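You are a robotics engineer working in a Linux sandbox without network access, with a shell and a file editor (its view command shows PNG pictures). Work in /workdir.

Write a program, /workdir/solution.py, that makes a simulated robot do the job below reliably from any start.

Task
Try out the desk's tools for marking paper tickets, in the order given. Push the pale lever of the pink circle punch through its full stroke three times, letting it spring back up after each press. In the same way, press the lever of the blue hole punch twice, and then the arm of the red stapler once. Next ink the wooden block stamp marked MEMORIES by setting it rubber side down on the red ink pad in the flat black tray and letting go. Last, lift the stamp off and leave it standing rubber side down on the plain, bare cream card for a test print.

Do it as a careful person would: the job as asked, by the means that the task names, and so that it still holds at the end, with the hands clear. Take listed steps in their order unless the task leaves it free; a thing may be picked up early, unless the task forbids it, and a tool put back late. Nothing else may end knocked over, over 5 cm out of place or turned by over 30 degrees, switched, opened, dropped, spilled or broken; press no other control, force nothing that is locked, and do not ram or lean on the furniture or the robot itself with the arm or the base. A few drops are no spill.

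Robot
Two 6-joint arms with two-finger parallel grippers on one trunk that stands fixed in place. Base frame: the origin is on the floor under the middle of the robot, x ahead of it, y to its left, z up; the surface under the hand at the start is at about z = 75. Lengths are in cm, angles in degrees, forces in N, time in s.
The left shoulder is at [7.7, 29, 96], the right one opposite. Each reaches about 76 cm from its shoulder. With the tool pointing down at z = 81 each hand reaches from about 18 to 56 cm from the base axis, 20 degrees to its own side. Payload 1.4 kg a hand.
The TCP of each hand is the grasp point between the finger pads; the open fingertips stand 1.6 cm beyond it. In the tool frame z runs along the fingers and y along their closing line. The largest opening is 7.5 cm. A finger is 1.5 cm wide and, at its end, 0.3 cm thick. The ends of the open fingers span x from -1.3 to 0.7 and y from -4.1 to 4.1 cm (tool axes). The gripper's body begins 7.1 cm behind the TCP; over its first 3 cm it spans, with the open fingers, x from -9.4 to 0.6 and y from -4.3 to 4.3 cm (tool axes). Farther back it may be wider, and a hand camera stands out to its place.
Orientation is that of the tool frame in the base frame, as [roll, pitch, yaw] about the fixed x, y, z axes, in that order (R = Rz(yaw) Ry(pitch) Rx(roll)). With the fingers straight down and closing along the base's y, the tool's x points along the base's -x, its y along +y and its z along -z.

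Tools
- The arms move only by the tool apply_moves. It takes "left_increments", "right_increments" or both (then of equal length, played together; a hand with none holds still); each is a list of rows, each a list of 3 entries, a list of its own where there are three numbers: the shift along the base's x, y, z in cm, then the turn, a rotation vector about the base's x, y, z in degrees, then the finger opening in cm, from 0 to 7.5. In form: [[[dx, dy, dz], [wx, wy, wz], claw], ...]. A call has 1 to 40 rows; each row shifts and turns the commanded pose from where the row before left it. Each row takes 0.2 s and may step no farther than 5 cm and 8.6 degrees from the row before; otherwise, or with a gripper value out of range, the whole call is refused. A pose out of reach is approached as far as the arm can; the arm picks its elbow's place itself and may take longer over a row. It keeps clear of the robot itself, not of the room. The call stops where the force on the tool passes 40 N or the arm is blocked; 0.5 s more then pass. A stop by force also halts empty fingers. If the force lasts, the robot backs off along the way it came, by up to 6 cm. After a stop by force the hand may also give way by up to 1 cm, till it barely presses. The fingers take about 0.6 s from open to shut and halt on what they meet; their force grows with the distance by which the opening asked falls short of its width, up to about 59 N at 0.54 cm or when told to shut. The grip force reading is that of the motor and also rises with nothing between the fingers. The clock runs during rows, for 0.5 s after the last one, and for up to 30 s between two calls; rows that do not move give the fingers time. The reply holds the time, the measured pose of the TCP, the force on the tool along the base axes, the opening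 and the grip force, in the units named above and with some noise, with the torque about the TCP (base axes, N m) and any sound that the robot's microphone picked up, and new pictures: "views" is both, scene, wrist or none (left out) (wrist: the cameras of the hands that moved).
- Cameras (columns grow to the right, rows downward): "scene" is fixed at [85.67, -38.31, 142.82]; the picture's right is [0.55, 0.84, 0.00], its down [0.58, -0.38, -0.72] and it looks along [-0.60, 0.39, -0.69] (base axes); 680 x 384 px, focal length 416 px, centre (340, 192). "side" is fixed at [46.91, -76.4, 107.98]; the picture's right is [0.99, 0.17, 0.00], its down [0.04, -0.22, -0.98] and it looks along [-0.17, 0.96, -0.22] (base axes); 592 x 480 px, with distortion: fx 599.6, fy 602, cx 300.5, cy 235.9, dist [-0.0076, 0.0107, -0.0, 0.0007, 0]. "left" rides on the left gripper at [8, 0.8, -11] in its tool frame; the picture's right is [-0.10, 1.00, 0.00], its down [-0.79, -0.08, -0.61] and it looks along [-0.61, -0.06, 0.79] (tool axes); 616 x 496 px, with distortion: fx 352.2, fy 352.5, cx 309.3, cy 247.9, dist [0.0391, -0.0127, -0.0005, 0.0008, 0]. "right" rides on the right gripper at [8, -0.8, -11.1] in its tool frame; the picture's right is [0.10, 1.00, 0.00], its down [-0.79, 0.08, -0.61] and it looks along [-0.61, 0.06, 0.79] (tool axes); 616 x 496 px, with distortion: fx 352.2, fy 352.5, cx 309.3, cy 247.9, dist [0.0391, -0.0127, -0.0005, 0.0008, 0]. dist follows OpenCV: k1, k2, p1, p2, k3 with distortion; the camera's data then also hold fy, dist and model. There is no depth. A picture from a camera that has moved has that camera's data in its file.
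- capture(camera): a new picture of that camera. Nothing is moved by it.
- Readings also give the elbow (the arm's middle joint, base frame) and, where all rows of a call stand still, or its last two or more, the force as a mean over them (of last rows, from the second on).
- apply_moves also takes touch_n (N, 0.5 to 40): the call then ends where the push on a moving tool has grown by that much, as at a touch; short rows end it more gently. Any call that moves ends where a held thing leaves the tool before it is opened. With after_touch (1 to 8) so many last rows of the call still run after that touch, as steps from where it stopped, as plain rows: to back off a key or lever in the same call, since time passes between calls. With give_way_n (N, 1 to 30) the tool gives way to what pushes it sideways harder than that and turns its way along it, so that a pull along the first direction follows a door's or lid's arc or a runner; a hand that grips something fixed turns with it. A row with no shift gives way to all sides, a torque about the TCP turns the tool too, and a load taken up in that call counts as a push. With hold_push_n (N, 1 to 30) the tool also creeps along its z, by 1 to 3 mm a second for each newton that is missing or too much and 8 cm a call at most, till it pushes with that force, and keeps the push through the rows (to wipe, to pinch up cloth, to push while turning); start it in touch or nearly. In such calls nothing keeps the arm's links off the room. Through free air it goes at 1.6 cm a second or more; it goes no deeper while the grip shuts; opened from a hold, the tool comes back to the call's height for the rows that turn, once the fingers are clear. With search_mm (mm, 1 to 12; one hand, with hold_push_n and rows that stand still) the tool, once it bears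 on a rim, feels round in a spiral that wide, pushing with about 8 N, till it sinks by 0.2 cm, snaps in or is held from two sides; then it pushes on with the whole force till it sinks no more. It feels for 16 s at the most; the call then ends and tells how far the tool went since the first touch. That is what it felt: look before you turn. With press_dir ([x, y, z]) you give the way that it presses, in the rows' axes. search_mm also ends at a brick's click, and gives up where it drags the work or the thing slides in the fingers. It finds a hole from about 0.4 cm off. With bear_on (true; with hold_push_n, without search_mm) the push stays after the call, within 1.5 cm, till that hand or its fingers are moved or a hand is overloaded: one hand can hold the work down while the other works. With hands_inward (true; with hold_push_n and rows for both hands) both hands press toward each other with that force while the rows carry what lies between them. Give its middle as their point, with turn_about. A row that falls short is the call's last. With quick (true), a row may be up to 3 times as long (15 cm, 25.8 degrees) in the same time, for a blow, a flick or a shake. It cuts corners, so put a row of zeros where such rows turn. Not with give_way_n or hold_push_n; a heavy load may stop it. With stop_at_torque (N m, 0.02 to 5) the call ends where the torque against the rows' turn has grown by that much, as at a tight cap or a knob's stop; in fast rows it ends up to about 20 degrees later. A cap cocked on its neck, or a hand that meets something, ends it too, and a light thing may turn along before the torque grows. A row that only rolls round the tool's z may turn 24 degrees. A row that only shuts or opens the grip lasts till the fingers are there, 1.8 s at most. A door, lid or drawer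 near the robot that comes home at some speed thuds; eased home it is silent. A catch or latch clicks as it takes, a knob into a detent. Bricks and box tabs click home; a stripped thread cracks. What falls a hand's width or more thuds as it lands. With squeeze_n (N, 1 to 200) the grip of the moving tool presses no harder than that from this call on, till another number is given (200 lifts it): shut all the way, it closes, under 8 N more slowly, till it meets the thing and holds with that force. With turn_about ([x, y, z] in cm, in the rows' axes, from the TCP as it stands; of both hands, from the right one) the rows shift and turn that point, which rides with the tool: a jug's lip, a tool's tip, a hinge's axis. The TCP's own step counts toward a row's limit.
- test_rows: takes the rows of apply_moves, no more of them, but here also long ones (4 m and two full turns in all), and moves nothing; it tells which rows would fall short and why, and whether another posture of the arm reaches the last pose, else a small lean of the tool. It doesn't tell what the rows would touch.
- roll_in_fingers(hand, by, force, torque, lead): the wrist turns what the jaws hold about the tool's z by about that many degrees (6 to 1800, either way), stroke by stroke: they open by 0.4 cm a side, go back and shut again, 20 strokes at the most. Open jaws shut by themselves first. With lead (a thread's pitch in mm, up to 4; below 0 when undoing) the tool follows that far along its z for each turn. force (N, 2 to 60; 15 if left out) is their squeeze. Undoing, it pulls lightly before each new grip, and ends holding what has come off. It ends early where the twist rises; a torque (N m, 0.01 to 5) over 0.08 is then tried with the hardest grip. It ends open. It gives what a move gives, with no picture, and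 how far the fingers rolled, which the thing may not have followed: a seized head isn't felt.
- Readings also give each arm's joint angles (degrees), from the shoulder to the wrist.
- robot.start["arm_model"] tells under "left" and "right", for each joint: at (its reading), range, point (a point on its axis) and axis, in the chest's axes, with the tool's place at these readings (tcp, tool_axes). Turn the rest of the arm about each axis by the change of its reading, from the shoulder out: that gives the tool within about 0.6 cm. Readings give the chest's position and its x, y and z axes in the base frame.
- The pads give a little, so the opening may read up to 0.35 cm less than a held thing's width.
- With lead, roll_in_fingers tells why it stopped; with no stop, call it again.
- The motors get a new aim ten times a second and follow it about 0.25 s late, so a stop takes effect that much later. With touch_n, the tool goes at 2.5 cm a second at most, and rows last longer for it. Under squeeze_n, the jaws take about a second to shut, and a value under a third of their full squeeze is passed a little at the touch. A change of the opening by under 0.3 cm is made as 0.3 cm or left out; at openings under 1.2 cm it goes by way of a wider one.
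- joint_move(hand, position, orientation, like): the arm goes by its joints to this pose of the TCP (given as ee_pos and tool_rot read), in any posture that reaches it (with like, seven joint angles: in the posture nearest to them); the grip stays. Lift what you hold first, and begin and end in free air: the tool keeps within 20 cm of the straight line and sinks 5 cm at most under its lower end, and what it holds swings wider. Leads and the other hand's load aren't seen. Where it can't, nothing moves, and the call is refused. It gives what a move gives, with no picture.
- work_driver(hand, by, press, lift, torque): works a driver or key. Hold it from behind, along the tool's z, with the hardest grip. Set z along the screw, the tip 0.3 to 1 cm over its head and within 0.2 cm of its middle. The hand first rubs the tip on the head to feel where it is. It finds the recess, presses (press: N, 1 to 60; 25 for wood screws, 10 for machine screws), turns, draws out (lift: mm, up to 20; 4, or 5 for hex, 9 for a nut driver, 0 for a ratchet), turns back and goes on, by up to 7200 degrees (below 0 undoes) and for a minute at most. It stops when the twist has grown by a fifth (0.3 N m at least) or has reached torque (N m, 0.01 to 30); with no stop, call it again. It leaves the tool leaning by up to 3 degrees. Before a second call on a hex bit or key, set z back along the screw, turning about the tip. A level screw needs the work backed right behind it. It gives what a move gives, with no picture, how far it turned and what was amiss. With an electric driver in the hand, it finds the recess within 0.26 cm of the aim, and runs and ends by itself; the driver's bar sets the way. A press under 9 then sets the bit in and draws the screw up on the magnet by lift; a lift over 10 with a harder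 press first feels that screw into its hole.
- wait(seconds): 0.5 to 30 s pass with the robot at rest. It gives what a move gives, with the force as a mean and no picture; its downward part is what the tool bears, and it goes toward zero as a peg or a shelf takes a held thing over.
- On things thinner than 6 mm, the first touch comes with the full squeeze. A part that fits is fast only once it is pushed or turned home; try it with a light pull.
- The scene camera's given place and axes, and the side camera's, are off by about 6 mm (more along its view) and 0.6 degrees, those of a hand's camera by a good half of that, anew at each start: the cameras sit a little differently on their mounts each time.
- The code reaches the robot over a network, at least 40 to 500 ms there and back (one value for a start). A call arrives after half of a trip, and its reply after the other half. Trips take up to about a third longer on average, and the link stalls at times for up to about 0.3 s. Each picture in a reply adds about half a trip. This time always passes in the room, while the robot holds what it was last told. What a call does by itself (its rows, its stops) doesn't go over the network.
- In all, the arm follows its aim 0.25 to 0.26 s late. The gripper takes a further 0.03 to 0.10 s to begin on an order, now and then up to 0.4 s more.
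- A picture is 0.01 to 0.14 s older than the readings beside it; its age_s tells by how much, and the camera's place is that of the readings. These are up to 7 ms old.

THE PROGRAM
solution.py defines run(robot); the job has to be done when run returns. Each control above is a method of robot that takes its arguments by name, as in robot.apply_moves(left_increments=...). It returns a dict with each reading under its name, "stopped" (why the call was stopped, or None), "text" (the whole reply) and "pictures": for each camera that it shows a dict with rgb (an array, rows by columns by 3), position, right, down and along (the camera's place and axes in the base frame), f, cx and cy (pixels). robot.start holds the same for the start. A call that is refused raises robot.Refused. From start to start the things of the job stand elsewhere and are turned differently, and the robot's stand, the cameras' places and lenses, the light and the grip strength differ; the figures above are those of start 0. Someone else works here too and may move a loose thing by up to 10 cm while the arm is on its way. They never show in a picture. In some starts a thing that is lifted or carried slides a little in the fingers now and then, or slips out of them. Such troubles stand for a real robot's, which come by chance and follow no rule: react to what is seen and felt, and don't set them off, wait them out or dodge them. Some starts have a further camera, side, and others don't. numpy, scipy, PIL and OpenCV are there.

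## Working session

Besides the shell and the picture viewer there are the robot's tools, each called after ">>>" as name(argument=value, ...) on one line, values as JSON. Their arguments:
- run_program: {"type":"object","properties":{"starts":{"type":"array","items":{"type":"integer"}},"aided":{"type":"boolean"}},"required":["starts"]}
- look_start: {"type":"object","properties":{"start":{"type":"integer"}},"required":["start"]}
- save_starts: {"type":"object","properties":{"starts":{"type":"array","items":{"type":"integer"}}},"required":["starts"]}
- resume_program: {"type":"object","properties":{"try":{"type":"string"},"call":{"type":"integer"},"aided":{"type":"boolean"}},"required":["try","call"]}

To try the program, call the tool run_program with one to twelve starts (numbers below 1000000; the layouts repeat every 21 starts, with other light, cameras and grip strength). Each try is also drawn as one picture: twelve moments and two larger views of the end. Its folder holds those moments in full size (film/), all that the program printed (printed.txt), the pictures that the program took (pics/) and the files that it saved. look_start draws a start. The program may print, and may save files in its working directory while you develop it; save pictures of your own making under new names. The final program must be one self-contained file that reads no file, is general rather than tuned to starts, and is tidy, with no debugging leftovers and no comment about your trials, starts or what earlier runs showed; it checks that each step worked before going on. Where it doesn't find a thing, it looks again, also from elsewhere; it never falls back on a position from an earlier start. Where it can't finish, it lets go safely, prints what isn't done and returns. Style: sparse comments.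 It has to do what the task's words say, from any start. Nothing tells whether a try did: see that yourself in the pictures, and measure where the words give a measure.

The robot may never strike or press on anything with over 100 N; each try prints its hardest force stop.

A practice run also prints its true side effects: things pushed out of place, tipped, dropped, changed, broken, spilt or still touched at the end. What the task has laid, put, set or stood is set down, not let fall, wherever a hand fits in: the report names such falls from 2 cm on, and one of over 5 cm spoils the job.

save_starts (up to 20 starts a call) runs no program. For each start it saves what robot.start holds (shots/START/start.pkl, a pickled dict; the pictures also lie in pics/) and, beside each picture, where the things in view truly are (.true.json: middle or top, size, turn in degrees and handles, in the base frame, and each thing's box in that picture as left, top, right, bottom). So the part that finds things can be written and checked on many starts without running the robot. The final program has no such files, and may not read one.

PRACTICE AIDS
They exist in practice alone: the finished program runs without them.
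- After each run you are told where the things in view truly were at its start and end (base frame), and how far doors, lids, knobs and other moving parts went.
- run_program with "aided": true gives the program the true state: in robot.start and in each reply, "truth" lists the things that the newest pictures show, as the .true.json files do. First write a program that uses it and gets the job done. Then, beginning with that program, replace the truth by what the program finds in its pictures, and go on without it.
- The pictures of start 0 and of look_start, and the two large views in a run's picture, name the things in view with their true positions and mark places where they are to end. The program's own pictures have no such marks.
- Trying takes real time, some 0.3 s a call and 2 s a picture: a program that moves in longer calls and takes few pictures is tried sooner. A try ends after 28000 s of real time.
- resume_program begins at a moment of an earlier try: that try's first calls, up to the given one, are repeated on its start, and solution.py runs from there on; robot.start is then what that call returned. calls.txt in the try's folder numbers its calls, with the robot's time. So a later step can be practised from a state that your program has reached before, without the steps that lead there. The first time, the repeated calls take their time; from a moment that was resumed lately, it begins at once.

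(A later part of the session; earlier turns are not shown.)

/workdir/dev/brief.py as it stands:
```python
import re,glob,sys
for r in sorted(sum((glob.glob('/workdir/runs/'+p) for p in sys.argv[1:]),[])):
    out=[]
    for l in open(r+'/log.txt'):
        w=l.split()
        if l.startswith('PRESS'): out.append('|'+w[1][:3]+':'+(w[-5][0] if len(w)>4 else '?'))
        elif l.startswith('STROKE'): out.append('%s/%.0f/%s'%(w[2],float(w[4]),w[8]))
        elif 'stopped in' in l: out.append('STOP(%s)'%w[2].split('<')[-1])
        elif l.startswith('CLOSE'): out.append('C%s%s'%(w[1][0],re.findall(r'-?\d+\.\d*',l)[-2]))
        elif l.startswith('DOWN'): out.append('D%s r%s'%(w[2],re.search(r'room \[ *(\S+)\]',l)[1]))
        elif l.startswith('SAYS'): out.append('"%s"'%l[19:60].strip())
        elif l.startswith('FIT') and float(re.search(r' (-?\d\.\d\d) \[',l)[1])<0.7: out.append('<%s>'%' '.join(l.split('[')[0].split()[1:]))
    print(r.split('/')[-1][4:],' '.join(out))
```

```bash
cd /workdir; cat src/c_job.py
```

```text
# The job

# Where each lever is pressed, how far it sinks there, and the force that brings it home.
LEVERS = {
    CIRCLE_PUNCH: ((2.3, 0, 7.25), 2.25, 24),
    HOLE_PUNCH: ((3.7, 0, 7.2), 2.0, 21),
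    STAPLER: ((4.0, 0, 5.7), 1.8, 15),
}
FINGERTIP = 1.6
TOUCH = 4.8
PLACING_TILTS = (-20, 50)
LIKELY, SURE = 0.45, 0.62
HANDING_COST = 0.4
REGRIP_COST = 3.0
# Where the other hand waits, in the stamp's frame, before it takes the stamp over.
WATCHING = np.array([12.0, 0, 10.0]), pointing(180, 15)


def top_of(thing):
    return thing.place[2] + thing.shape.points[:, 2].max()


def risk(room):
    """A cost that grows steeply as the room to spare runs out."""
    return np.exp(-np.maximum(room, -5) / 0.7)


def grip_height(tilt):
    """High enough for the fingertips to stay off what the stamp stands on."""
    return 2.25 - 0.003 * min(tilt, 50)


def grips(stamp):
    """Ways to hold the stamp: the hand's pose in its frame, and a cost."""
    if stamp.upright:
        tilts = np.arange(0, 56, 5)
        ways = np.c_[combinations([0], tilts, (0, 0.8, 1.5, 2.1)), combinations([90], tilts, (0, 0.7))]
        for heading, tilt, back in ways.T:
            grip = grip_height(tilt) * UP - back * yawed(heading)[:, 0], pointing(heading, tilt)
            yield grip, 0.002 * tilt + 0.04 * back ** 2 + heading / 300
    else:
        for axes in pointing(*combinations((0, 90), np.arange(-180, 180, 5))):
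            yield (1.25 * UP - axes[:, 2], axes), 0.0


def width_at(grip):
    return np.abs(grip[1][:, 1]) @ [6.0, 3.0, 2.5]


def taking_grip(grip):
    """How the other hand can take the stamp's +x end and stay clear of this grip, or None."""
    corners = np.array([(far, 0, z) for z, far, _ in (FINGER[0], FINGER[-1])])
    for tilt in range(45, 72, 2):
        place, axes = np.array([2.2, 0, grip_height(tilt)]), pointing(180, tilt)
        gaps = place[0] + corners @ axes[0] - grip[0][0] - corners @ grip[1][0]
        if width_at(grip) < 4 and askew(grip) < 20 and (gaps > [0.6, 1.7]).all():
            return place, axes
    return None


def rim_left(target, places, yaws):
    """How far the rubber stays within the card or the pad's felt, at poses in their frame."""
    _, length, width = target.patch
    along, across = np.abs([np.cos(np.radians(yaws)), np.sin(np.radians(yaws))])
    return np.minimum(length / 2 - np.abs(places[..., 0]) - 2.7 * along - 1.2 * across,
                      width / 2 - np.abs(places[..., 1]) - 2.7 * across - 1.2 * along)


def spots_on(target):
    """Places and yaws in the card's or the pad's frame at which the stamp stands wholly on it, and their costs."""
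    yaw, x, y = combinations(np.arange(0, 360, 7.5), np.arange(-1, 1.1, 0.5), np.arange(-1, 1.1, 0.5))
    places = np.c_[x, y, np.full_like(x, target.points[:, 2].max())]
    rim = rim_left(target, places, yaw)
    good = rim >= 0.3
    return places[good], yaw[good], (0.08 * (x ** 2 + y ** 2) + 0.7 * risk(rim))[good]


def askew(grip):
    """How far from upright the stamp stays, where the hand leans as far as it may to set it down."""
    tilt = leaning(grip[1])[1]
    return abs(tilt - np.clip(tilt, *PLACING_TILTS))


def hand_at(places, axes, grip, tilts=PLACING_TILTS):
    """The hand's poses for poses of the stamp; where the hand may lean no farther, the stamp tilts."""
    heading, tilt = leaning(grip[1])
    hand = pointing(heading, np.clip(tilt, *tilts))
    points = (STAMP.points - grip[0]) @ grip[1] @ hand.T
    return places - axes @ np.r_[points.mean(0)[:2], points[:, 2].min()], axes @ hand


class Job:
    def __init__(self, robot):
        self.robot = robot
        self.arms = [Arm(robot, side) for side in ("left", "right")]
        self.things = {}
        self.missed = {shape: [] for shape in THINGS}
        self.spots = {target: spots_on(target) for target in (INK_PAD, CARD)}
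        self.strokes = dict.fromkeys(LEVERS, 0)
        self.regrips = self.fumbles = 0

    def obstacles(self, *but):
        return [thing for shape, thing in self.things.items() if shape not in but]

    def other(self, arm):
        return self.arms[arm is self.arms[0]]

    @property
    def holder(self):
        return next((arm for arm in self.arms if arm.grip), None)

    def park(self, arm):
        heading = 40 * np.sign(arm.points[0, 1])
        place = arm.points[0] * [1, 1, 0] + yawed(heading) @ [23, 0, 97]
        if np.linalg.norm(place - arm.place) > 4:
            arm.travel(place, pointing(heading, 0), self.obstacles(), 2.0)

    # Looking

    def views(self):
        """Pictures of the desk from the fixed cameras, then from one place after the other."""
        for camera in ("scene", "side"):
            if camera == "scene" or camera in self.robot.start["pictures"]:
                yield View(self.robot.capture(camera=camera)["pictures"][camera])
        for arm in sorted(self.arms, key=lambda arm: arm is self.holder):
            self.park(self.other(arm))
            inward = -np.sign(arm.points[0, 1])
            for x, y, heading in ((24, 0, 0), (28, 20, 0), (34, 18, -70), (32, -8, 70)):
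                place = arm.points[0] * [1, 1, 0] + [x, y * inward, 96]
                arm.travel(place, pointing(heading * inward, 0), self.obstacles(), 2.0)
                yield arm.view_past_load()

    def seek(self, shape, view):
        """The best fit of a thing anywhere in the view; the stamp may have fallen over, or be on the pad."""
        view = view.without(self.obstacles(shape, INK_PAD, CARD))
        ways = [shape, *FALLEN_STAMPS] if shape is STAMP else [shape]
        fit = best_of(search(way, view) for way in ways)
        if shape is STAMP and INK_PAD in self.things:
            raised = best_of(search(way, view, top_of(self.things[INK_PAD])) for way in ways)
            fit = raised if raised and self.under(raised) is INK_PAD else fit
        if fit:
            fit.shape = shape
        return fit

    def survey(self, shapes):
        """Looks for things in one view after the other, till it is sure of them all."""
        scores = dict.fromkeys(shapes, LIKELY)
        for view in self.views():
            for shape in shapes:
                fit = scores[shape] < SURE and self.seek(shape, view)
                if fit and any(np.linalg.norm(fit.place - place) < 4 for place in self.missed[shape]):
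                    fit.score -= 0.25
                if fit and fit.score > scores[shape]:
                    self.things[shape], scores[shape] = fit, fit.score
            if min(scores.values()) >= SURE:
                break

    def find(self, shape):
        if shape not in self.things:
            self.survey([shape])
        if shape not in self.things:
            raise Mishap(f"the {shape.name} is nowhere to be seen")
        return self.things[shape]

    def forget(self, shape):
        """Drops what may have been a false sighting, so that the thing is looked for anew."""
        self.missed[shape].append(self.things.pop(shape).place)

    def under(self, stamp):
        """The pad or the card, if the stamp is on it."""
        for shape in {INK_PAD, CARD} & set(self.things):
            ground = self.things[shape]
            if abs(stamp.level - top_of(ground)) < 0.5 and rim_left(shape, ground.local(stamp.middle), 0) > -1.5:
                return shape
        return None

    def locate(self, guess, view, doubt):
        """Fits a thing at or near its guessed pose, else anywhere."""
        shape, fit = guess.shape, follow(guess, view, doubt)
        if fit.score < 0.7 or shape is STAMP and doubt is RESTING and fit.score < 0.92:
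            fit = best_of([fit, self.seek(shape, view)])
        if fit.score < LIKELY:
            self.forget(shape)
            raise Mishap(f"the {shape.name} is not where it was")
        if shape.period == 180 and fit.axes[:, 0] @ guess.axes[:, 0] < 0:
            fit.axes = fit.reversed().axes
        return fit

    def footing(self, stamp, view):
        """A fit of the pad or the card, if the stamp is on it and enough of it shows."""
        shape = self.under(stamp)
        if not shape:
            return None
        ground = self.things[shape]
        fit = follow(Thing(shape.topped(ground.local(stamp.at(STAMP.points))), *ground.pose), view)
        fit.shape = shape
        return fit if fit.score > SURE else None

    def sight(self, arm, shape):
        """Looks from the hand at a thing, to learn how the two lie; tells how far off that was."""
        thing = self.things[shape]
        before, view = thing.local(arm.place), arm.view_past_load()
        if arm.grip and view.shows(thing) < 0.2:
            return 0.0
        # The stamp alone shows little of the hand's tilt; seen end on, little of its own turn or range.
        grazing = shape is STAMP and view.elevation(thing) < 28
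        fit = shape is STAMP and self.footing(thing, view)
        if not fit:
            view.doubt[:3] /= 2 if shape is STAMP else 1
            fit = self.locate(thing, view, UNTURNED if grazing else RESTING)
        ground, known = fit.shape, self.things[fit.shape]
        arm.correct(view, fit.error)
        # A small misfit is the fixed camera's error, which all things share.
        shift = fit.place - known.place
        moved = np.linalg.norm(shift) > (1.7 if ground is STAMP else 3.5)
        carried = Thing(STAMP, *fit.world(*known.own(*thing.pose)))
        for other in () if moved else self.things.values():
            other.place = other.place + shift
        self.things[ground] = fit
        if ground is not shape:
            self.things[STAMP] = self.locate(carried, view, FIXED if grazing else RESTING)
        found = self.things[shape]
        if np.linalg.norm(found.place - thing.place) > 3.5 or angle_between(found.axes, thing.axes) > 35:
            raise Mishap(f"the {shape.name} has been moved")
        return np.linalg.norm(found.local(arm.place) - before)

    def look_from_afar(self, arm, shape, axes):
        self.park(self.other(arm))
        arm.travel(*arm.lookout(self.find(shape), axes, self.obstacles()), self.obstacles(), 1.0)
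        self.sight(arm, shape)

    def close_in(self, arm, shape, goal):
        """Brings the hand just above the pose that goal() gives, till a look from there agrees."""
        for _ in range(3):
            arm.travel(*arm.raised(*goal(), 3.5), self.obstacles(), 0.5)
            if self.sight(arm, shape) < 1.0:
                return
        raise Mishap(f"the hand does not come to rest over the {shape.name}")

    # Levers

    def plan_press(self, thing):
        plans = []
        spot, stroke, _ = LEVERS[thing.shape]
        swing, tilt = combinations(np.arange(-40, 41, 10), np.arange(0, 36, 5))
        for arm in self.arms:
            axes = pointing(arm.bearing(thing.at(spot)) + swing, tilt)
            places = thing.at(spot) - FINGERTIP * axes[:, :, 2]
            room = np.min([arm.leeway(places + 4 * UP, axes), arm.leeway(places - 11 * UP, axes),
                           arm.clearance(places - stroke * UP, axes, self.obstacles(thing.shape), 0.0)], axis=0)
            far = np.linalg.norm(thing.at(spot) - arm.points[0])
            marks = np.minimum(room, 3) - 0.03 * np.abs(tilt - 10) - 0.01 * np.abs(swing) - 0.02 * far
            best = np.argmax(marks)
            plans.append((marks[best], room[best], arm, axes[best]))
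        _, room, arm, axes = max(plans, key=lambda plan: plan[0])
        if room < 0:
            self.forget(thing.shape)
            raise Mishap(f"the {thing.shape.name} is out of reach")
        return arm, axes

    def press(self, shape, times):
        """Works a lever through its full stroke, letting it spring back each time."""
        spot, stroke, force = LEVERS[shape]
        arm, axes = self.plan_press(self.find(shape))

        def touch():
            return self.things[shape].at(spot) - FINGERTIP * axes[:, 2], axes

        arm.set_fingers(0.0)
        self.look_from_afar(arm, shape, axes)
        while self.strokes[shape] < times:
            self.close_in(arm, shape, touch)
            arm.steer(*arm.raised(*touch(), 1.2), within=0.2, slack=0.5)
            if not self.stroke(arm, touch()[0][2] - stroke, force):
                raise Mishap(f"the {shape.name} did not go through its stroke")
            self.strokes[shape] += 1
            arm.steer(*arm.raised(*touch(), 3.5), within=0.8)

    def stroke(self, arm, home, force):
        """Pushes down till the lever lies firm, and lets go; tells whether that was at the stroke's end."""
        pushed, firm = 0.0, 0
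        while pushed < 13 and arm.place[2] > home - 1.2 and arm.push < force + 6:
            height, push = arm.place[2], arm.push
            step = 1.0 if push < 13 else 0.7
            try:
                arm.lower(step, pace=0.5 if height > home + 1.3 else 0.15)
            except Mishap:
                # As the paper gives way, the lever may strike its stop hard enough to halt the arm.
                return push > 12 and abs(height - home) < 1.2
            pushed += step
            firm = firm + 1 if height - arm.place[2] < 0.12 * step else 0
            if firm >= 2 and arm.push > force:
                break
        sunk, push = home - arm.place[2], arm.push
        arm.lower(-pushed)
        return abs(sunk) < 1.0 and (push > force or firm >= 2)

    # Planning for the stamp

    def hazard(self, arm, places, axes, opening):
        """The cost of too little reach or room for the hand at these poses."""
        cost = 4 * risk(arm.leeway(places, axes))
        within = np.flatnonzero(cost < 5)
        gaps = np.full(len(cost), -5.0)
        for part in np.array_split(within, len(within) // 2000 + 1):
            gaps[part] = arm.clearance(places[part], axes[part], self.obstacles(STAMP, INK_PAD, CARD), opening)
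        return cost + 2.5 * risk(gaps)

    def best_spot(self, arm, target, grip):
        """The cost of setting the stamp down with this grip, and its pose in the target's frame."""
        places, yaws, cost = self.spots[target]
        poses = hand_at(*self.things[target].world(places, yawed(yaws)), grip)
        cost = cost + self.hazard(arm, *poses, width_at(grip) + 1)
        best = np.argmin(cost)
        return cost[best] + 0.04 * askew(grip) + risk(7 - askew(grip) / 5), (places[best], yawed(yaws[best]))

    def handing_cost(self, arm, target, grip):
        taking = taking_grip(grip)
        if not taking:
            return np.inf
        return HANDING_COST + self.fumbles + self.best_spot(self.other(arm), target, taking)[0]

    def plan_grip(self, arms, stamp, target):
        """The cost, arm, stamp's frame and grip that best suit where the stamp is and where it is to go."""
        best = 9.0, None, None, None
        for arm, (grip, cost) in itertools.product(arms, grips(stamp)):
            ways = stamp, stamp.reversed()
            places, axes = map(np.array, zip(*(way.world(*grip) for way in ways)))
            hazards = self.hazard(arm, places, axes, width_at(grip) + 1.5)
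            cost += hazards.min()
            if cost < best[0]:
                short = grip[0] + [0.5, 0, 0], grip[1]
                cost += min(self.best_spot(arm, target, grip)[0], self.handing_cost(arm, target, short),
                            REGRIP_COST + self.regrips + askew(grip) / 50)
            if cost < best[0]:
                best = cost, arm, ways[np.argmin(hazards)], grip
        return best

    def choose_grip(self, arms, target):
        _, arm, way, grip = self.plan_grip(arms, self.things[STAMP], target)
        if not arm:
            self.forget(STAMP)
            raise Mishap(f"no hand can take the stamp to the {target.name}")
        self.things[STAMP] = way
        return arm, grip

    def look_ahead(self):
        """Makes those spots on the pad dear from which it is hard to get the stamp to the card."""
        self.find(CARD)
        pad = self.find(INK_PAD)
        places, yaws, cost = spots_on(INK_PAD)
        for yaw in np.unique(yaws % 180):
            stamp = Thing(STAMP, *pad.world(places[0] * UP, yawed(yaw)))
            cost[yaws % 180 == yaw] += min(self.plan_grip(self.arms, stamp, CARD)[0], 2.5)
        self.spots[INK_PAD] = places, yaws, cost - cost.min()

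    def widest(self, arm, place, axes, width):
        """The widest opening that keeps the fingers clear of what stands round the stamp."""
        openings = np.linspace(WIDE, width + 1.2, 6)
        gaps = [arm.clearance(place[None], axes[None], self.obstacles(STAMP, INK_PAD, CARD), opening)[0]
                for opening in openings]
        return openings[np.argmin(risk(np.array(gaps)) + risk((openings - width) / 2))]

    # Moving the stamp

    def close_on(self, arm, grip):
        opening = arm.opening
        try:
            arm.set_fingers(0.0)
            if abs(arm.width - width_at(grip) + 0.1) > 0.5:
                raise Mishap("the fingers missed the stamp")
        except Mishap:
            arm.set_fingers(opening)
            raise
        arm.grip = grip
        self.things.pop(STAMP)

    def check_hold(self, arm):
        """Looks at how the stamp sits in the fingers; tells how far it has slid."""
        view, before = arm.view(EXACT), arm.grip
        fit = track(arm.held, view, GRIPPED, arm.axes, reach=1.2)
        if fit.score > LIKELY:
            arm.grip = fit.own(*arm.pose)
        return np.linalg.norm(arm.grip[0] - before[0]) + 0.1 * angle_between(arm.grip[1], before[1])

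    def pick(self, target):
        self.find(STAMP)
        arm, grip = self.choose_grip(self.arms, target)
        arm.set_fingers(WIDE)
        self.look_from_afar(arm, STAMP, self.things[STAMP].world(*grip)[1])
        arm, grip = self.choose_grip([arm], target)

        def grasp():
            return self.things[STAMP].world(*grip)

        arm.set_fingers(self.widest(arm, *grasp(), width_at(grip)))
        self.close_in(arm, STAMP, grasp)
        arm.steer(*arm.raised(*grasp(), 2.2), slack=0.6)
        arm.steer(*grasp(), pace=0.7, touch=TOUCH)
        if arm.push > TOUCH:
            if arm.place[2] > grasp()[0][2] + 1.2:
                raise Mishap("the fingers came down on something")
            arm.steer(arm.place + 0.5 * UP, arm.axes)
        self.close_on(arm, grip)
        arm.rise(3.0)
        return arm

    def plan_meeting(self, giver, taker):
        """A pose for the stamp that is low over the desk and that both hands reach with ease."""
        x, y, lift, yaw = combinations(np.arange(28, 62, 3), np.arange(-15, 16, 3), (4, 7, 10), np.arange(0, 360, 15))
        places, axes = np.c_[x, y, DESK + lift], yawed(yaw)
        hands = [(arm, *hand_at(places, axes, grip, (0, 90)))
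                 for arm, grip in ((giver, giver.grip), (taker, taking_grip(giver.grip)), (taker, WATCHING))]
        cost = 0.02 * lift + 0.002 * np.abs(wrapped(yaw + 90 * np.sign(giver.points[0, 1])))
        for (arm, spots, turns), back in itertools.product(hands, (0, 5)):
            cost = cost + 20 * risk(arm.leeway(spots - back * turns[:, :, 2], turns) / 1.5)
        good = np.argsort(cost)[:1500]
        for arm, spots, turns in hands:
            cost[good] += 20 * risk(arm.clearance(spots[good], turns[good], self.obstacles(), WIDE, arm.grip))
        best = good[np.argmin(cost[good])]
        return places[best], axes[best]

    def hand_over(self, giver):
        taker = self.other(giver)
        meeting = self.plan_meeting(giver, taker)
        taker.set_fingers(WIDE)
        taker.travel(*hand_at(*meeting, WATCHING), self.obstacles(), 1.0)
        giver.travel(*hand_at(*meeting, giver.grip, (0, 90)), self.obstacles(), 0.7)
        try:
            self.take(taker, giver)
            giver.grip = None
            giver.set_fingers(WIDE)
        finally:
            self.things.pop(STAMP, None)
            empty = self.other(self.holder or giver)
            empty.steer(empty.place - 6 * empty.axes[:, 2], empty.axes, within=1.0)
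        return taker

    def take(self, taker, giver):
        """Shuts the free hand on the end of the stamp that the other holds out."""
        self.check_hold(giver)
        self.things[STAMP] = giver.held
        stamp = self.sight_held(taker, GRIPPED * [1, 1, 1, 2, 20, 1], giver.held.axes)
        # Both wrists sag, so the hands are nearer to each other by their readings than in truth.
        pitch = max(stamp.axes[2, 0] - giver.held.axes[2, 0], 0.15)
        grip = taking_grip((giver.grip[0], turn([0, pitch, 0]) @ giver.grip[1]))
        if not grip:
            raise Mishap("the stamp has slid in the fingers")
        place, axes = stamp.world(*grip)
        taker.steer(place - 3.5 * axes[:, 2], axes, within=0.4)
        taker.steer(*self.sight_held(taker, UNTURNED / 20, LEVEL).world(*grip), pace=0.7)
        self.close_on(taker, grip)

    def sight_held(self, taker, doubt, frame):
        view = taker.view((0.02, 0.5))
        fit = self.things[STAMP] = track(self.things[STAMP], view, doubt, frame)
        if fit.score < LIKELY:
            raise Mishap("the stamp is not to be seen in the other hand")
        taker.correct(view, fit.error)
        return fit

    def put(self, arm, target):
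        def goal():
            return hand_at(*self.things[target].world(*spot), arm.grip)

        spot = self.best_spot(arm, target, arm.grip)[1]
        self.look_from_afar(arm, target, goal()[1])
        spot = self.best_spot(arm, target, arm.grip)[1]
        self.close_in(arm, target, goal)
        if self.check_hold(arm) > 1.2:
            raise Mishap("the stamp has slid in the fingers")
        arm.steer(*arm.raised(*goal(), 1.5), within=0.25, slack=0.5)
        self.set_down(arm, goal()[0][2])
        self.let_go(arm, top_of(self.things[target]))

    def set_down(self, arm, height):
        """Lowers the stamp till it bears, then takes the push off again."""
        start = arm.place[2]
        for steps in range(1, 15):
            before = arm.place[2]
            arm.lower(0.4)
            above, halted = arm.place[2] - height, before - arm.place[2] < 0.15
            if halted and (arm.push > 3.8 and above < 0.5 or arm.push > 6 and above < 1.5):
                arm.lower(start - arm.place[2] - 0.4 * steps + 0.2)
                return
            if arm.push > 8 or above < -1.5:
                break
        raise Mishap("the stamp did not come to rest where it should")

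    def let_go(self, arm, level):
        stamp, width = arm.held, width_at(arm.grip)
        if stamp.upright:
            self.things[STAMP] = Thing(STAMP, np.r_[stamp.middle[:2], level], yawed(stamp.yaw))
        arm.grip = None
        arm.set_fingers(self.widest(arm, *arm.pose, width))
        arm.rise(5.0)

    def stand_stamp(self, target):
        """Stands the stamp on the pad or the card, lets go, and looks whether it stands there."""
        self.find(target)
        if target is INK_PAD:
            self.look_ahead()
        arm = self.holder or self.pick(target)
        self.check_hold(arm)
        handing, direct = self.handing_cost(arm, target, arm.grip), self.best_spot(arm, target, arm.grip)[0]
        if min(handing, direct) > REGRIP_COST + self.regrips:
            self.regrips += 1
            self.put_back(arm)
            raise Mishap("the stamp needs a new grip")
        if handing < direct:
            self.fumbles += 1
            arm = self.hand_over(arm)
            self.fumbles -= 1
            self.check_hold(arm)
        self.put(arm, target)
        self.look_from_afar(arm, STAMP, arm.axes)
        stamp, ground = self.things[STAMP], self.things[target]
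        rim = rim_left(target, ground.local(stamp.place), stamp.yaw - ground.yaw)
        if not stamp.upright or rim < (0 if target is CARD else -0.4):
            raise Mishap(f"the stamp does not stand wholly on the {target.name}")

    def make_print(self):
        """Takes the stamp to the card, by way of the pad if it has been anywhere else since."""
        if not self.holder and not (self.find(STAMP).upright and self.under(self.things[STAMP])):
            self.stand_stamp(INK_PAD)
        self.stand_stamp(CARD)

    def put_back(self, arm):
        """Stands the stamp on the pad, or else on a bare part of the desk."""
        if INK_PAD in self.things and self.best_spot(arm, INK_PAD, arm.grip)[0] < 4:
            return self.put(arm, INK_PAD)
        self.park(self.other(arm))
        bare = desk_plan()[::4, ::4][bare_desk(next(self.views()), 21)[::4, ::4] > 0]
        if not len(bare):
            raise Mishap("no bare part of the desk is to be seen")
        yaws = np.arange(0, 360, 15)
        places, axes = hand_at(np.repeat(bare, len(yaws), 0), yawed(np.tile(yaws, len(bare))), arm.grip)
        # The next grip may need the hand to lean another way.
        cost = self.hazard(arm, places, axes, WIDE) + 0.02 * np.abs(np.linalg.norm(places - arm.points[0], axis=1) - 36)
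        best = np.argmin(cost)
        arm.travel(*arm.raised(places[best], axes[best], 2.0), self.obstacles(), 0.7)
        self.set_down(arm, places[best, 2])
        self.let_go(arm, DESK)

    # Putting it together

    def draw_back(self):
        """Lifts both hands clear, and parks those that are empty."""
        for arm in self.arms:
            try:
                if arm.place[2] < DESK + 10:
                    arm.rise(4.0)
                if not arm.grip:
                    self.park(arm)
            except Mishap as why:
                print(f"Also, {why}.")

    def attempt(self, action, *args):
        for _ in range(8):
            try:
                return action(*args)
            except Mishap as why:
                print(f"Trying again: {why}.")
                self.draw_back()
        return action(*args)

    def work(self):
        steps = [
            ("three strokes of the circle punch", self.press, CIRCLE_PUNCH, 3),
            ("two strokes of the hole punch", self.press, HOLE_PUNCH, 2),
            ("one stroke of the stapler", self.press, STAPLER, 1),
            ("inking the stamp", self.stand_stamp, INK_PAD),
            ("standing the stamp on the card", self.make_print),
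        ]
        try:
            self.survey(THINGS)
            while steps:
                self.attempt(*steps[0][1:])
                steps.pop(0)
        except Mishap as why:
            print(f"Stopped: {why}. Not done: {', '.join(step[0] for step in steps)}.")
        try:
            if self.holder:
                self.put_back(self.holder)
        except Mishap as why:
            print(f"The stamp could not be put down: {why}.")
        self.draw_back()


def run(robot):
    Job(robot).work()
```

```bash
cd /workdir/dev; python3 brief.py '032_*' 2>&1 | head -60; cat ../runs/032_start70005/printed.txt | cut -c1-220 | tail -120
```

```text
start70003 |cir:r 0.12/25/2 0.28/27/2 0.24/24/3 |hol:r 0.38/30/2 0.31/27/2 |sta:l 0.21/17/2 Cl1.8 D0.81 r6.43 <18 sight ink pad 0.63> Cl2.6 D-0.12 r2.98
start70004 |cir:r -0.02/25/2 0.02/27/5 0.02/26/5 |hol:r 0.07/28/2 0.09/29/2 |sta:l -0.12/17/2 Cl1.1 D0.07 r5.34 Cl3.1 D-0.19 r2.74
start70005 |cir:l STOP(stroke) 0.17/24/5 0.17/26/5 |hol:r 0.03/23/2 0.01/24/2 |sta:l 0.19/19/2 <10 sight stamp 0.22> "the stamp is not where it was." Cl2.9 D0.03 r7.34 Cl1.6 D0.46 r4.08 "the stamp needs a new grip." Cl1.8 D-0.00 r1.91
start70006 |cir:r 0.19/26/2 0.26/24/6 0.27/25/6 |hol:r 0.23/25/2 0.24/21/2 |sta:l 0.14/17/2 Cl2.6 D-0.24 r7.69 Cl1.8 D-0.03 r3.23
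start70007 |cir:r STOP(stroke) 0.15/25/5 0.19/25/5 |hol:r 0.15/23/2 0.20/23/2 |sta:l 0.07/17/2 Cl2.8 D0.19 r3.58 <18 sight ink pad 0.69> Cl0.7 <21 held stamp 0.68> Cr1.2 D0.49 r3.3
start70008 |cir:r 0.06/26/2 0.14/26/6 0.18/26/6 |hol:r 0.00/22/2 0.10/25/3 |sta:l 0.20/16/3 Cl2.0 D-0.23 r4.17 Cl1.3 Cr1.8 D-0.64 r1.79
start70009 |cir:r 0.23/24/2 0.22/24/6 0.28/24/5 |hol:r 0.26/26/2 0.35/26/2 |sta:l 0.15/18/2 Cl1.3 <15 hold stamp 0.62> D0.09 r7.06 <18 sight ink pad 0.66> Cl2.1 D-0.10 r1.92
start70010 |cir:r 0.03/26/2 0.03/26/5 0.01/24/5 |hol:r -0.10/23/2 -0.09/25/2 |sta:l 0.16/15/2 Cl1.2 D0.02 r6.43 Cl2.3 Cr2.1 D-0.90 r1.47
start70011 |cir:r 0.15/29/2 0.09/25/5 0.08/25/5 |hol:r 0.04/22/2 0.05/23/2 |sta:l 0.18/15/2 Cl1.1 D0.27 r6.12 Cr1.3 D-0.10 r2.52
start70012 |cir:r -0.00/25/2 -0.02/25/6 -0.02/25/5 |hol:r -0.05/21/2 0.04/22/2 |sta:l 0.09/16/2 Cl1.6 D-0.01 r6.03 Cl3.2 D-0.03 r1.36
start70013 |cir:r 0.06/25/3 0.11/25/7 0.10/25/7 |hol:r 0.01/23/2 0.04/22/2 |sta:l 0.13/17/3 Cl3.8 D0.03 r7.4 Cl1.4 <21 held stamp* 0.64> Cr-0.4 D0.24 r1.48
start70014 |cir:r 0.07/26/2 0.09/26/5 0.10/24/5 |hol:r 0.07/22/2 0.12/23/2 |sta:l 0.28/18/2 Cl1.3 D-0.19 r3.83 Cr2.1 D-0.26 r1.06
Trying again: the stamp is not where it was.
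Trying again: the stamp needs a new grip.
```

```bash
cd /workdir; cat src/b_arm.py; cat src/z_debug.py
```

```text
# The arms

BEAM = Thing(Shape("beam", None, None, [(None, block(-16, 16.5, 44, 79.5, 85.8))]), np.zeros(3), np.eye(3))


class Arm:
    """One arm. Poses are true ones, as far as the hand's camera has shown the readings' error."""

    def __init__(self, robot, side):
        self.robot, self.side, self.state = robot, side, robot.start
        self.opening = WIDE
        self.off_place, self.off_axes = np.zeros(3), np.eye(3)
        self.grip = None
        self._read_model(robot.start["arm_model"][side], np.array(robot.start["chest position"]))
        self._find_mount()

    def _read_model(self, model, chest):
        used = [k for k, (low, high) in enumerate(model["range"]) if high > low]
        self.rest, self.range = np.array(model["at"])[used], np.array(model["range"])[used]
        self.points, self.pins = np.array(model["point"])[used] + chest, np.array(model["axis"])[used]
        self.rest_pose = np.array(model["tcp"]) + chest, np.array(model["tool_axes"]).T
        base, shoulder, elbow, wrist, fifth, last = self.points
        centre = last + self.pins[5] * ((fifth - last) @ self.pins[5])
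        self.centre = (centre - self.rest_pose[0]) @ self.rest_pose[1]
        self.links = np.linalg.norm([(shoulder - base) * [1, 1, 0], elbow - shoulder, wrist - elbow, centre - wrist],
                                    axis=1)
        out, across, _ = yawed(self.bearing(centre)).T
        self.senses = np.sign((self.pins * [UP, across, across, across, out, -self.rest_pose[1][:, 2]]).sum(1))
        self.zero = self.rest - self.senses * self._angles(*self.rest_pose)[0]

    def _find_mount(self):
        """Finds how the camera truly sits on the hand, from the fingers in its picture."""
        picture = self.state["pictures"].get(self.side) or self.capture()
        hand = Thing(hand_shape(self.width), *self.read_pose)
        view = View(picture, doubt=(0.006, 0.3))
        error = refine(hand, view, FIXED, reach=0.8).error
        self.mount = hand.local(view.place + error[3:]), hand.axes.T @ turn(error[:3]) @ view.axes
        case = combinations((-0.6, 0.6), (-0.6, 0.6), (-0.5, -1.9)).T @ self.mount[1].T + self.mount[0]
        stalk = np.linspace(case.mean(0), [-1.0, 0.0, -12.6], 6)[1:]
        self.camera_balls = np.r_[np.c_[case, [0.6] * 8], np.c_[stalk, [0.8] * 5]]

    # Kinematics

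    def bearing(self, place):
        return heading_of(place - self.points[0])

    def _angles(self, place, axes):
        offset, upper, fore, hand = self.links
        centre = place + axes @ self.centre
        bearing = self.bearing(centre)
        plane = yawed(bearing)
        tool = np.swapaxes(plane, -1, -2) @ axes
        pitch = np.arctan2(tool[..., 0, 2], -tool[..., 2, 2])
        out = np.linalg.norm((centre - self.points[0])[..., :2], axis=-1) - offset - hand * np.sin(pitch)
        up = centre[..., 2] + hand * np.cos(pitch) - self.points[1, 2]
        span = np.hypot(out, up)
        bend = np.arccos(np.clip((span ** 2 - upper ** 2 - fore ** 2) / (2 * upper * fore), -1, 1))
        shoulder = np.arctan2(out, up) - np.arctan2(fore * np.sin(bend), upper + fore * np.cos(bend))
        pin = tool[..., 0, :] * np.cos(pitch)[..., None] + tool[..., 2, :] * np.sin(pitch)[..., None]
        angles = [np.radians(bearing), shoulder, bend, np.pi - pitch - shoulder - bend,
                  np.arcsin(np.clip(tool[..., 1, 2], -1, 1)), np.arctan2(-pin[..., 1], -pin[..., 0])]
        return np.degrees(np.stack(angles, -1)), upper + fore - span

    def joints(self, place, axes):
        """The joint angles for true poses, and how much reach is left there."""
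        angles, spare = self._angles(place - self.off_place, self.off_axes.T @ axes)
        return self.zero + self.senses * angles, spare

    def leeway(self, place, axes):
        """Reach left at true poses; 6 degrees to a joint's limit count as 1 cm."""
        angles, spare = self.joints(place, axes)
        return np.minimum(spare, np.minimum(angles - self.range[:, 0], self.range[:, 1] - angles).min(-1) / 6)

    def pose_at(self, angles):
        place, axes = self.rest_pose
        for point, pin, change in zip(self.points[::-1], self.pins[::-1], np.radians(angles - self.rest)[::-1]):
            rotation = turn(pin * change)
            place, axes = point + rotation @ (place - point), rotation @ axes
        return place + self.off_place, self.off_axes @ axes

    def clearance(self, places, axes, things, opening, grip=None):
        """The least gap that hand, camera and load leave to the things, the desk and the robot's beam."""
        fingers = [(x, side * (opening + thick) / 2, z, thick / 2 + 0.1) for side in (-1, 1)
                   for z, far, thick in FINGER + [(-2.6, -3.3, 1.45)] for x in np.linspace(far, 0.4, 3)]
        body = [(x, y, -8.0, 1.2) for x in (-8.3, -4.3, -0.3) for y in (-3.6, 0, 3.6)]
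        motor = [(-4.3, 0, -12.0, 3.2), (-4.3, 0, -17.0, 3.2), (-10.0, 0, -16.5, 3.2)]
        carried = [np.r_[([x, 0, 1.25] - grip[0]) @ grip[1], 1.7] for x in (-1.8, 0, 1.8)] if grip else []
        balls = np.vstack([*fingers, *body, *motor, *carried, self.camera_balls])
        centres = places[:, None] + balls[:, :3] @ np.swapaxes(axes, -1, -2)
        gaps = np.where(balls[:, 2] < -5, centres[..., 2] - DESK, np.inf)
        for thing in [BEAM, *things]:
            gaps = np.minimum(gaps, thing.distance(centres) - 0.5)
        return (gaps - balls[:, 3]).min(1)

    def raised(self, place, axes, by):
        """A pose higher up, drawn in or out as far as the joints demand."""
        shifts = np.array(sorted(np.arange(-12, 12.1, 0.25), key=abs))
        places = place + by * UP + np.outer(shifts, yawed(self.bearing(place))[:, 0])
        leeway = self.leeway(places, axes)
        return places[np.argmax(leeway >= min(0.7, leeway.max()))], axes

    def way(self, start, end, level):
        """Poses between two others on one level, turning as the joints' shortest way does."""
        first, last = (self.joints(*self.raised(*pose, level - pose[0][2]))[0] for pose in (start, end))
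        poses = map(self.pose_at, np.linspace(first, last, int(np.abs(last - first).max() / 4) + 2))
        return [self.raised(*pose, level - pose[0][2]) for pose in poses]

    def lookout(self, thing, axes, things):
        """A pose like the given one from which the camera sees the whole thing, below the fingers."""
        swing, lean, span, angle = combinations((0, -20, 20, -45, 45), range(-40, 31, 10), (23, 27, 32), (20, 24))
        heading, tilt = leaning(axes)
        poses = pointing(heading + swing, min(tilt, 20) + lean)
        ray = np.c_[-np.sin(np.radians(angle)), 0 * angle, np.cos(np.radians(angle))] * span[:, None]
        lenses = thing.middle - (poses @ ray[..., None])[..., 0]
        places = lenses - poses @ self.mount[0]
        rim = thing.at(thing.shape.parts[-1][1])
        sight = rim + np.linspace(0.1, 0.8, 12)[:, None, None, None] * (lenses[:, None] - rim)
        others = [other for other in things if other is not thing]
        hidden = np.any([other.distance(sight) < 0.5 for other in [BEAM, *others]], axis=(0, 1)).mean(1)
        room = np.minimum(self.leeway(places, poses) * 3, self.clearance(places, poses, things, self.gape, self.grip))
        marks = np.minimum(room, 3.5) - 3 * hidden - np.abs([swing, lean, span, angle]).T @ [0.012, 0.02, 0.05, 0.01]
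        best = np.argmax(marks)
        return places[best], poses[best]

    # Readings

    @property
    def read_pose(self):
        axes = Rotation.from_euler("xyz", self.state[self.side + "_tool_rot"], degrees=True).as_matrix()
        return np.array(self.state[self.side + "_ee_pos"], float), axes

    @property
    def place(self):
        return self.read_pose[0] + self.off_place

    @property
    def axes(self):
        return self.off_axes @ self.read_pose[1]

    @property
    def pose(self):
        return self.place, self.axes

    @property
    def held(self):
        """The stamp in the fingers; grip is the hand's pose in its frame."""
        axes = self.axes @ self.grip[1].T
        return Thing(STAMP, self.place - axes @ self.grip[0], axes)

    @property
    def gape(self):
        return max(self.width, self.opening)

    @property
    def width(self):
        return self.state[self.side + "_gripper_width"]

    @property
    def push(self):
        """How hard the tool bears down."""
        return self.state.get(self.side + "_mean force", self.state[self.side + "_wrist_force"])[2]

    def capture(self):
        self.state = self.robot.wait(seconds=0.5)
        return self.robot.capture(camera=self.side)["pictures"][self.side]

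    def view(self, doubt):
        """A new picture from the hand, with the fingers hidden."""
        picture = self.capture()
        hand = Thing(hand_shape(self.width), self.place, self.axes)
        view = View(picture, (hand.at(self.mount[0]), hand.axes @ self.mount[1]), hand.place, doubt)
        for _, points in hand.shape.parts:
            view.hide(hand.at(points))
        return view

    def view_past_load(self):
        view = self.view((0.05, 0.7))
        if self.grip:
            view.hide(self.held.at(STAMP.points), 10)
        return view

    def correct(self, view, error):
        """Takes the error that a fit found in the hand's view as that of the readings."""
        view.settle(error)
        self.off_place, self.off_axes = self.off_place + error[3:], turn(error[:3]) @ self.off_axes

    # Moves

    def play(self, steps, rest=0):
        """Runs steps of shift and turn, then rests."""
        rows = [[list(map(float, step[:3])), list(map(float, step[3:])), float(self.opening)]
                for step in list(steps) + [np.zeros(6)] * rest]
        for first in range(0, len(rows), 40):
            try:
                self.state = self.robot.apply_moves(**{self.side + "_increments": rows[first:first + 40]})
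            except self.robot.Refused as why:
                raise Mishap(f"a move was refused: {why}") from why
            if self.grip and self.width < 1.5:
                self.grip = None
                raise Mishap("the stamp slipped out of the fingers")
            if self.state["stopped"]:
                raise Mishap(f"the {self.side} arm was stopped: {self.state['stopped']}")

    def steps(self, start, end, pace):
        step = np.r_[end[0] - start[0], np.degrees(self.off_axes.T @ rotvec_of(end[1] @ start[1].T))]
        count = int(max(np.linalg.norm(step[:3]) / pace, np.linalg.norm(step[3:]) / 6)) + 1
        return [step / count] * count

    def lower(self, by, pace=1.5):
        count = int(abs(by) / pace) + 1
        self.play([np.r_[-by / count * UP, 0, 0, 0]] * count, rest=2)

    def steer(self, place, axes, within=0.3, slack=0.0, pace=1.2, touch=np.inf):
        """Goes straight to a pose and makes up for what the soft joints fall short of it.

        The height may be off by slack more: turning back would only wind up the joints' friction.
        It ends early where the tool bears down harder than touch.
        """
        for left in range(4, -1, -1):
            miss = place - self.place
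            if left < 4 and self.push > touch:
                return
            if abs(miss[2]) < slack:
                miss[2] = 0
            if np.linalg.norm(miss) < within and angle_between(axes, self.axes) < 1 + 3 * within:
                return
            if left:
                self.play(self.steps(self.pose, (self.place + miss, axes), pace), rest=1)
        if np.linalg.norm(miss) > within + 0.8:
            raise Mishap(f"the {self.side} hand did not get to where it was sent")

    def rise(self, by):
        self.steer(*self.raised(*self.pose, by), within=0.8, slack=1.2)

    def travel(self, place, axes, things, within):
        """Goes to a pose by the lowest way that keeps clear of the things."""
        for level in max(self.place[2], place[2]) + np.arange(0, 20, 1.5):
            poses = self.way(self.pose, (place, axes), level)
            places, turns = map(np.array, zip(*poses))
            short = np.linalg.norm(np.ptp(places, axis=0)) < 3 and len(poses) < 4
            if short or self.clearance(places, turns, things, self.gape, self.grip).min() > 2.5:
                break
        poses = [self.pose, *poses]
        self.play([step for a, b in zip(poses, poses[1:]) for step in self.steps(a, b, 2.5)], rest=1)
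        if level > place[2] + 1:
            self.steer(*poses[-1], within=0.7, slack=1.5)
        self.steer(place, axes, within, slack=0.7)

    def set_fingers(self, opening):
        if opening != self.opening:
            self.opening = opening
            self.play([], rest=4)


# ---- development hooks
import sys, time, pickle, copy
np.set_printoptions(precision=2, suppress=True, linewidth=220)
LOG = open("log.txt", "w")
def log(*a):
    print(*a, file=LOG, flush=True)
class Proxy:
    def __init__(s, robot):
        s.robot, s.start, s.Refused, s.n = robot, robot.start, robot.Refused, 0
    def __getattr__(s, name):
        def call(**k):
            r = getattr(s.robot, name)(**k); s.n += 1; s.last = r
            f = sys._getframe(1); chain = []
            while f and len(chain) < 5 and f.f_code.co_name not in ("work", "attempt"):
                if f.f_code.co_name not in ("play", "wrapper"): chain.append(f.f_code.co_name)
                f = f.f_back
            side = "left" if "left_increments" in k or k.get("camera") == "left" else "right"
            rows = k.get(side + "_increments", [])
            d = np.sum([x[0] for x in rows], 0) if rows else ""
            extra = [l for l in r["text"].split("\n") if not l.startswith(("left", "right", "chest", "clock"))]
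            if name != "wait": log("  #%d t%.0f" % (s.n, r.get("clock", 0)), "<".join(chain[:3]), k.get("camera", side[0]), len(rows) or "", d, "p", r.get(side + "_ee_pos"), "F", r.get(side + "_mean force", r.get(side + "_wrist_force")), "w", r.get(side + "_gripper_width"), " ".join(extra)[:260] if name != "capture" else "")
            return r
        return call
_refine, _view, FITS, SHOT = refine, Arm.view, [], [0]
def refine(thing, view, *a, **k):
    f = _refine(thing, view, *a, **k); g = Thing(f.shape, f.place, f.axes); g.score, g.error = f.score, f.error
    g.guess = (thing.place.copy(), thing.axes.copy(), thing.shape.parts[-1]); FITS.append((g, copy.copy(view), f.place.copy())); return f
def save_fit(tag):
    if not FITS: return
    view = FITS[-1][1]; im = view.rgb[:, :, ::-1].copy(); SHOT[0] += 1
    im[view.free == 0] = im[view.free == 0] // 2 + np.uint8([60, 0, 0])
    keep = []
    for name in dict.fromkeys(x[0].shape.name for x in FITS):
        f, view, place = max([x for x in FITS if x[0].shape.name == name], key=lambda x: x[0].score - 0.06 * x[0].upright - np.linalg.norm(x[0].axes[:, 2] - x[0].guess[1][:, 2]))
        for (n, _), (p, uv) in zip(f.parts(view), f.drawn(view, f.error)[0]):
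            cv2.polylines(im, [np.round(uv * 8).astype(np.int32)], True, (0, 255, 0) if n else (0, 255, 255), 1, cv2.LINE_AA, 3)
        log("FIT", SHOT[0], tag, name + ("" if f.upright else " FALLEN%s" % np.round(f.axes[2]).astype(int)) + ("*" if len(f.shape.parts) == 3 and name == "stamp" else ""), "%.2f" % f.score, place, "yaw %.0f pitch %.0f" % (f.yaw, np.degrees(f.axes[2, 0])), "err", np.degrees(f.error[:2]), "%.2f" % f.error[5])
        keep.append((view.place, view.axes, view.pivot, view.doubt, name, place, f.axes, f.error, f.guess, tag))
    cv2.putText(im, "%s %.2f" % (tag, f.score), (150, 22), 0, 0.8, (0, 0, 255), 2)
    cv2.imwrite("fit%02d.jpg" % SHOT[0], im)
    pickle.dump((cv2.imencode(".png", view.rgb)[1], np.packbits(view.free), view.focal, view.centre, view.radial, keep), open("fit%02d.pkl" % SHOT[0], "wb"))
def hook(cls, name, after):
    plain = getattr(cls, name)
    def wrapper(self, *a, **k):
        del FITS[:]; t = time.process_time(); out = None
        try:
            out = plain(self, *a, **k); return out
        finally:
            after(self, a, out, time.process_time() - t)
    setattr(cls, name, wrapper)
def tilt_of(axes): return "head %.0f tilt %.0f" % (wrapped(heading_of(axes[:, 1]) - 90), np.degrees(np.arctan2(-axes[2, 0], -axes[2, 2])))
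def held_text(h): return "grip %s %s" % (h[0], tilt_of(h[1])) if h else "none"
hook(Job, "sight", lambda s, a, o, t: (save_fit("sight"), log("   off", a[0].off_place, np.degrees(rotvec_of(a[0].off_axes)), "change", o)))
hook(Job, "sight_held", lambda s, a, o, t: (save_fit("held"), log("   off", a[0].off_place)))
hook(Job, "check_hold", lambda s, a, o, t: (save_fit("hold"), log("   ", held_text(a[0].grip))))
hook(Job, "survey", lambda s, a, o, t: log("SURVEY %.1fs" % t, *["%s %s %.0f %.2f;" % (k.name, v.place, v.yaw, v.score) for k, v in s.things.items()]))
hook(Job, "choose_grip", lambda s, a, o, t: log("GRIP %.1fs" % t, *((o[0].side, o[1][0], tilt_of(s.things[STAMP].axes @ o[1][1]), "w%.0f" % width_at(o[1]), "direct %.2f handing %.2f" % (s.best_spot(o[0], a[1], o[1])[0], s.handing_cost(o[0], a[1], o[1]))) if o else ())))
hook(Job, "look_ahead", lambda s, a, o, t: log("AHEAD %.1fs" % t))
hook(Job, "close_on", lambda s, a, o, t: log("CLOSE", a[0].side, held_text(a[1]), "F", a[0].state[a[0].side + "_wrist_force"], "w", a[0].width))
hook(Job, "plan_press", lambda s, a, o, t: log("PRESS", a[0].shape.name, *((o[0].side, tilt_of(o[1])) if o else ())))
hook(Job, "set_down", lambda s, a, o, t: log("DOWN miss %.2f" % (a[0].place[2] - a[1]), tilt_of(a[0].axes), "room", a[0].clearance(a[0].place[None], a[0].axes[None], s.obstacles(STAMP, INK_PAD, CARD), 3.0), "leeway %.1f" % a[0].leeway(*a[0].pose)))
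hook(Job, "plan_meeting", lambda s, a, o, t: log("MEET %.1fs" % t, o[0], heading_of(o[1][:, 0])))
_lower = Arm.lower
def lower(self, by, *a, **k):
    f = sys._getframe(1)
    if by < -2 and "sunk" in f.f_locals: log("STROKE sunk %.2f force %.1f pushed %.1f firm %d" % (f.f_locals["sunk"], self.push, -by, f.f_locals["firm"]))
    return _lower(self, by, *a, **k)
Arm.lower = lower
if SKIP: Job.press = lambda *a: None
_print = print
def print(*a, **k):
    _print(*a, **k)
    if "file" not in k: log("SAYS", *a)
_run = run
def run(robot):
    _run(Proxy(robot))
```

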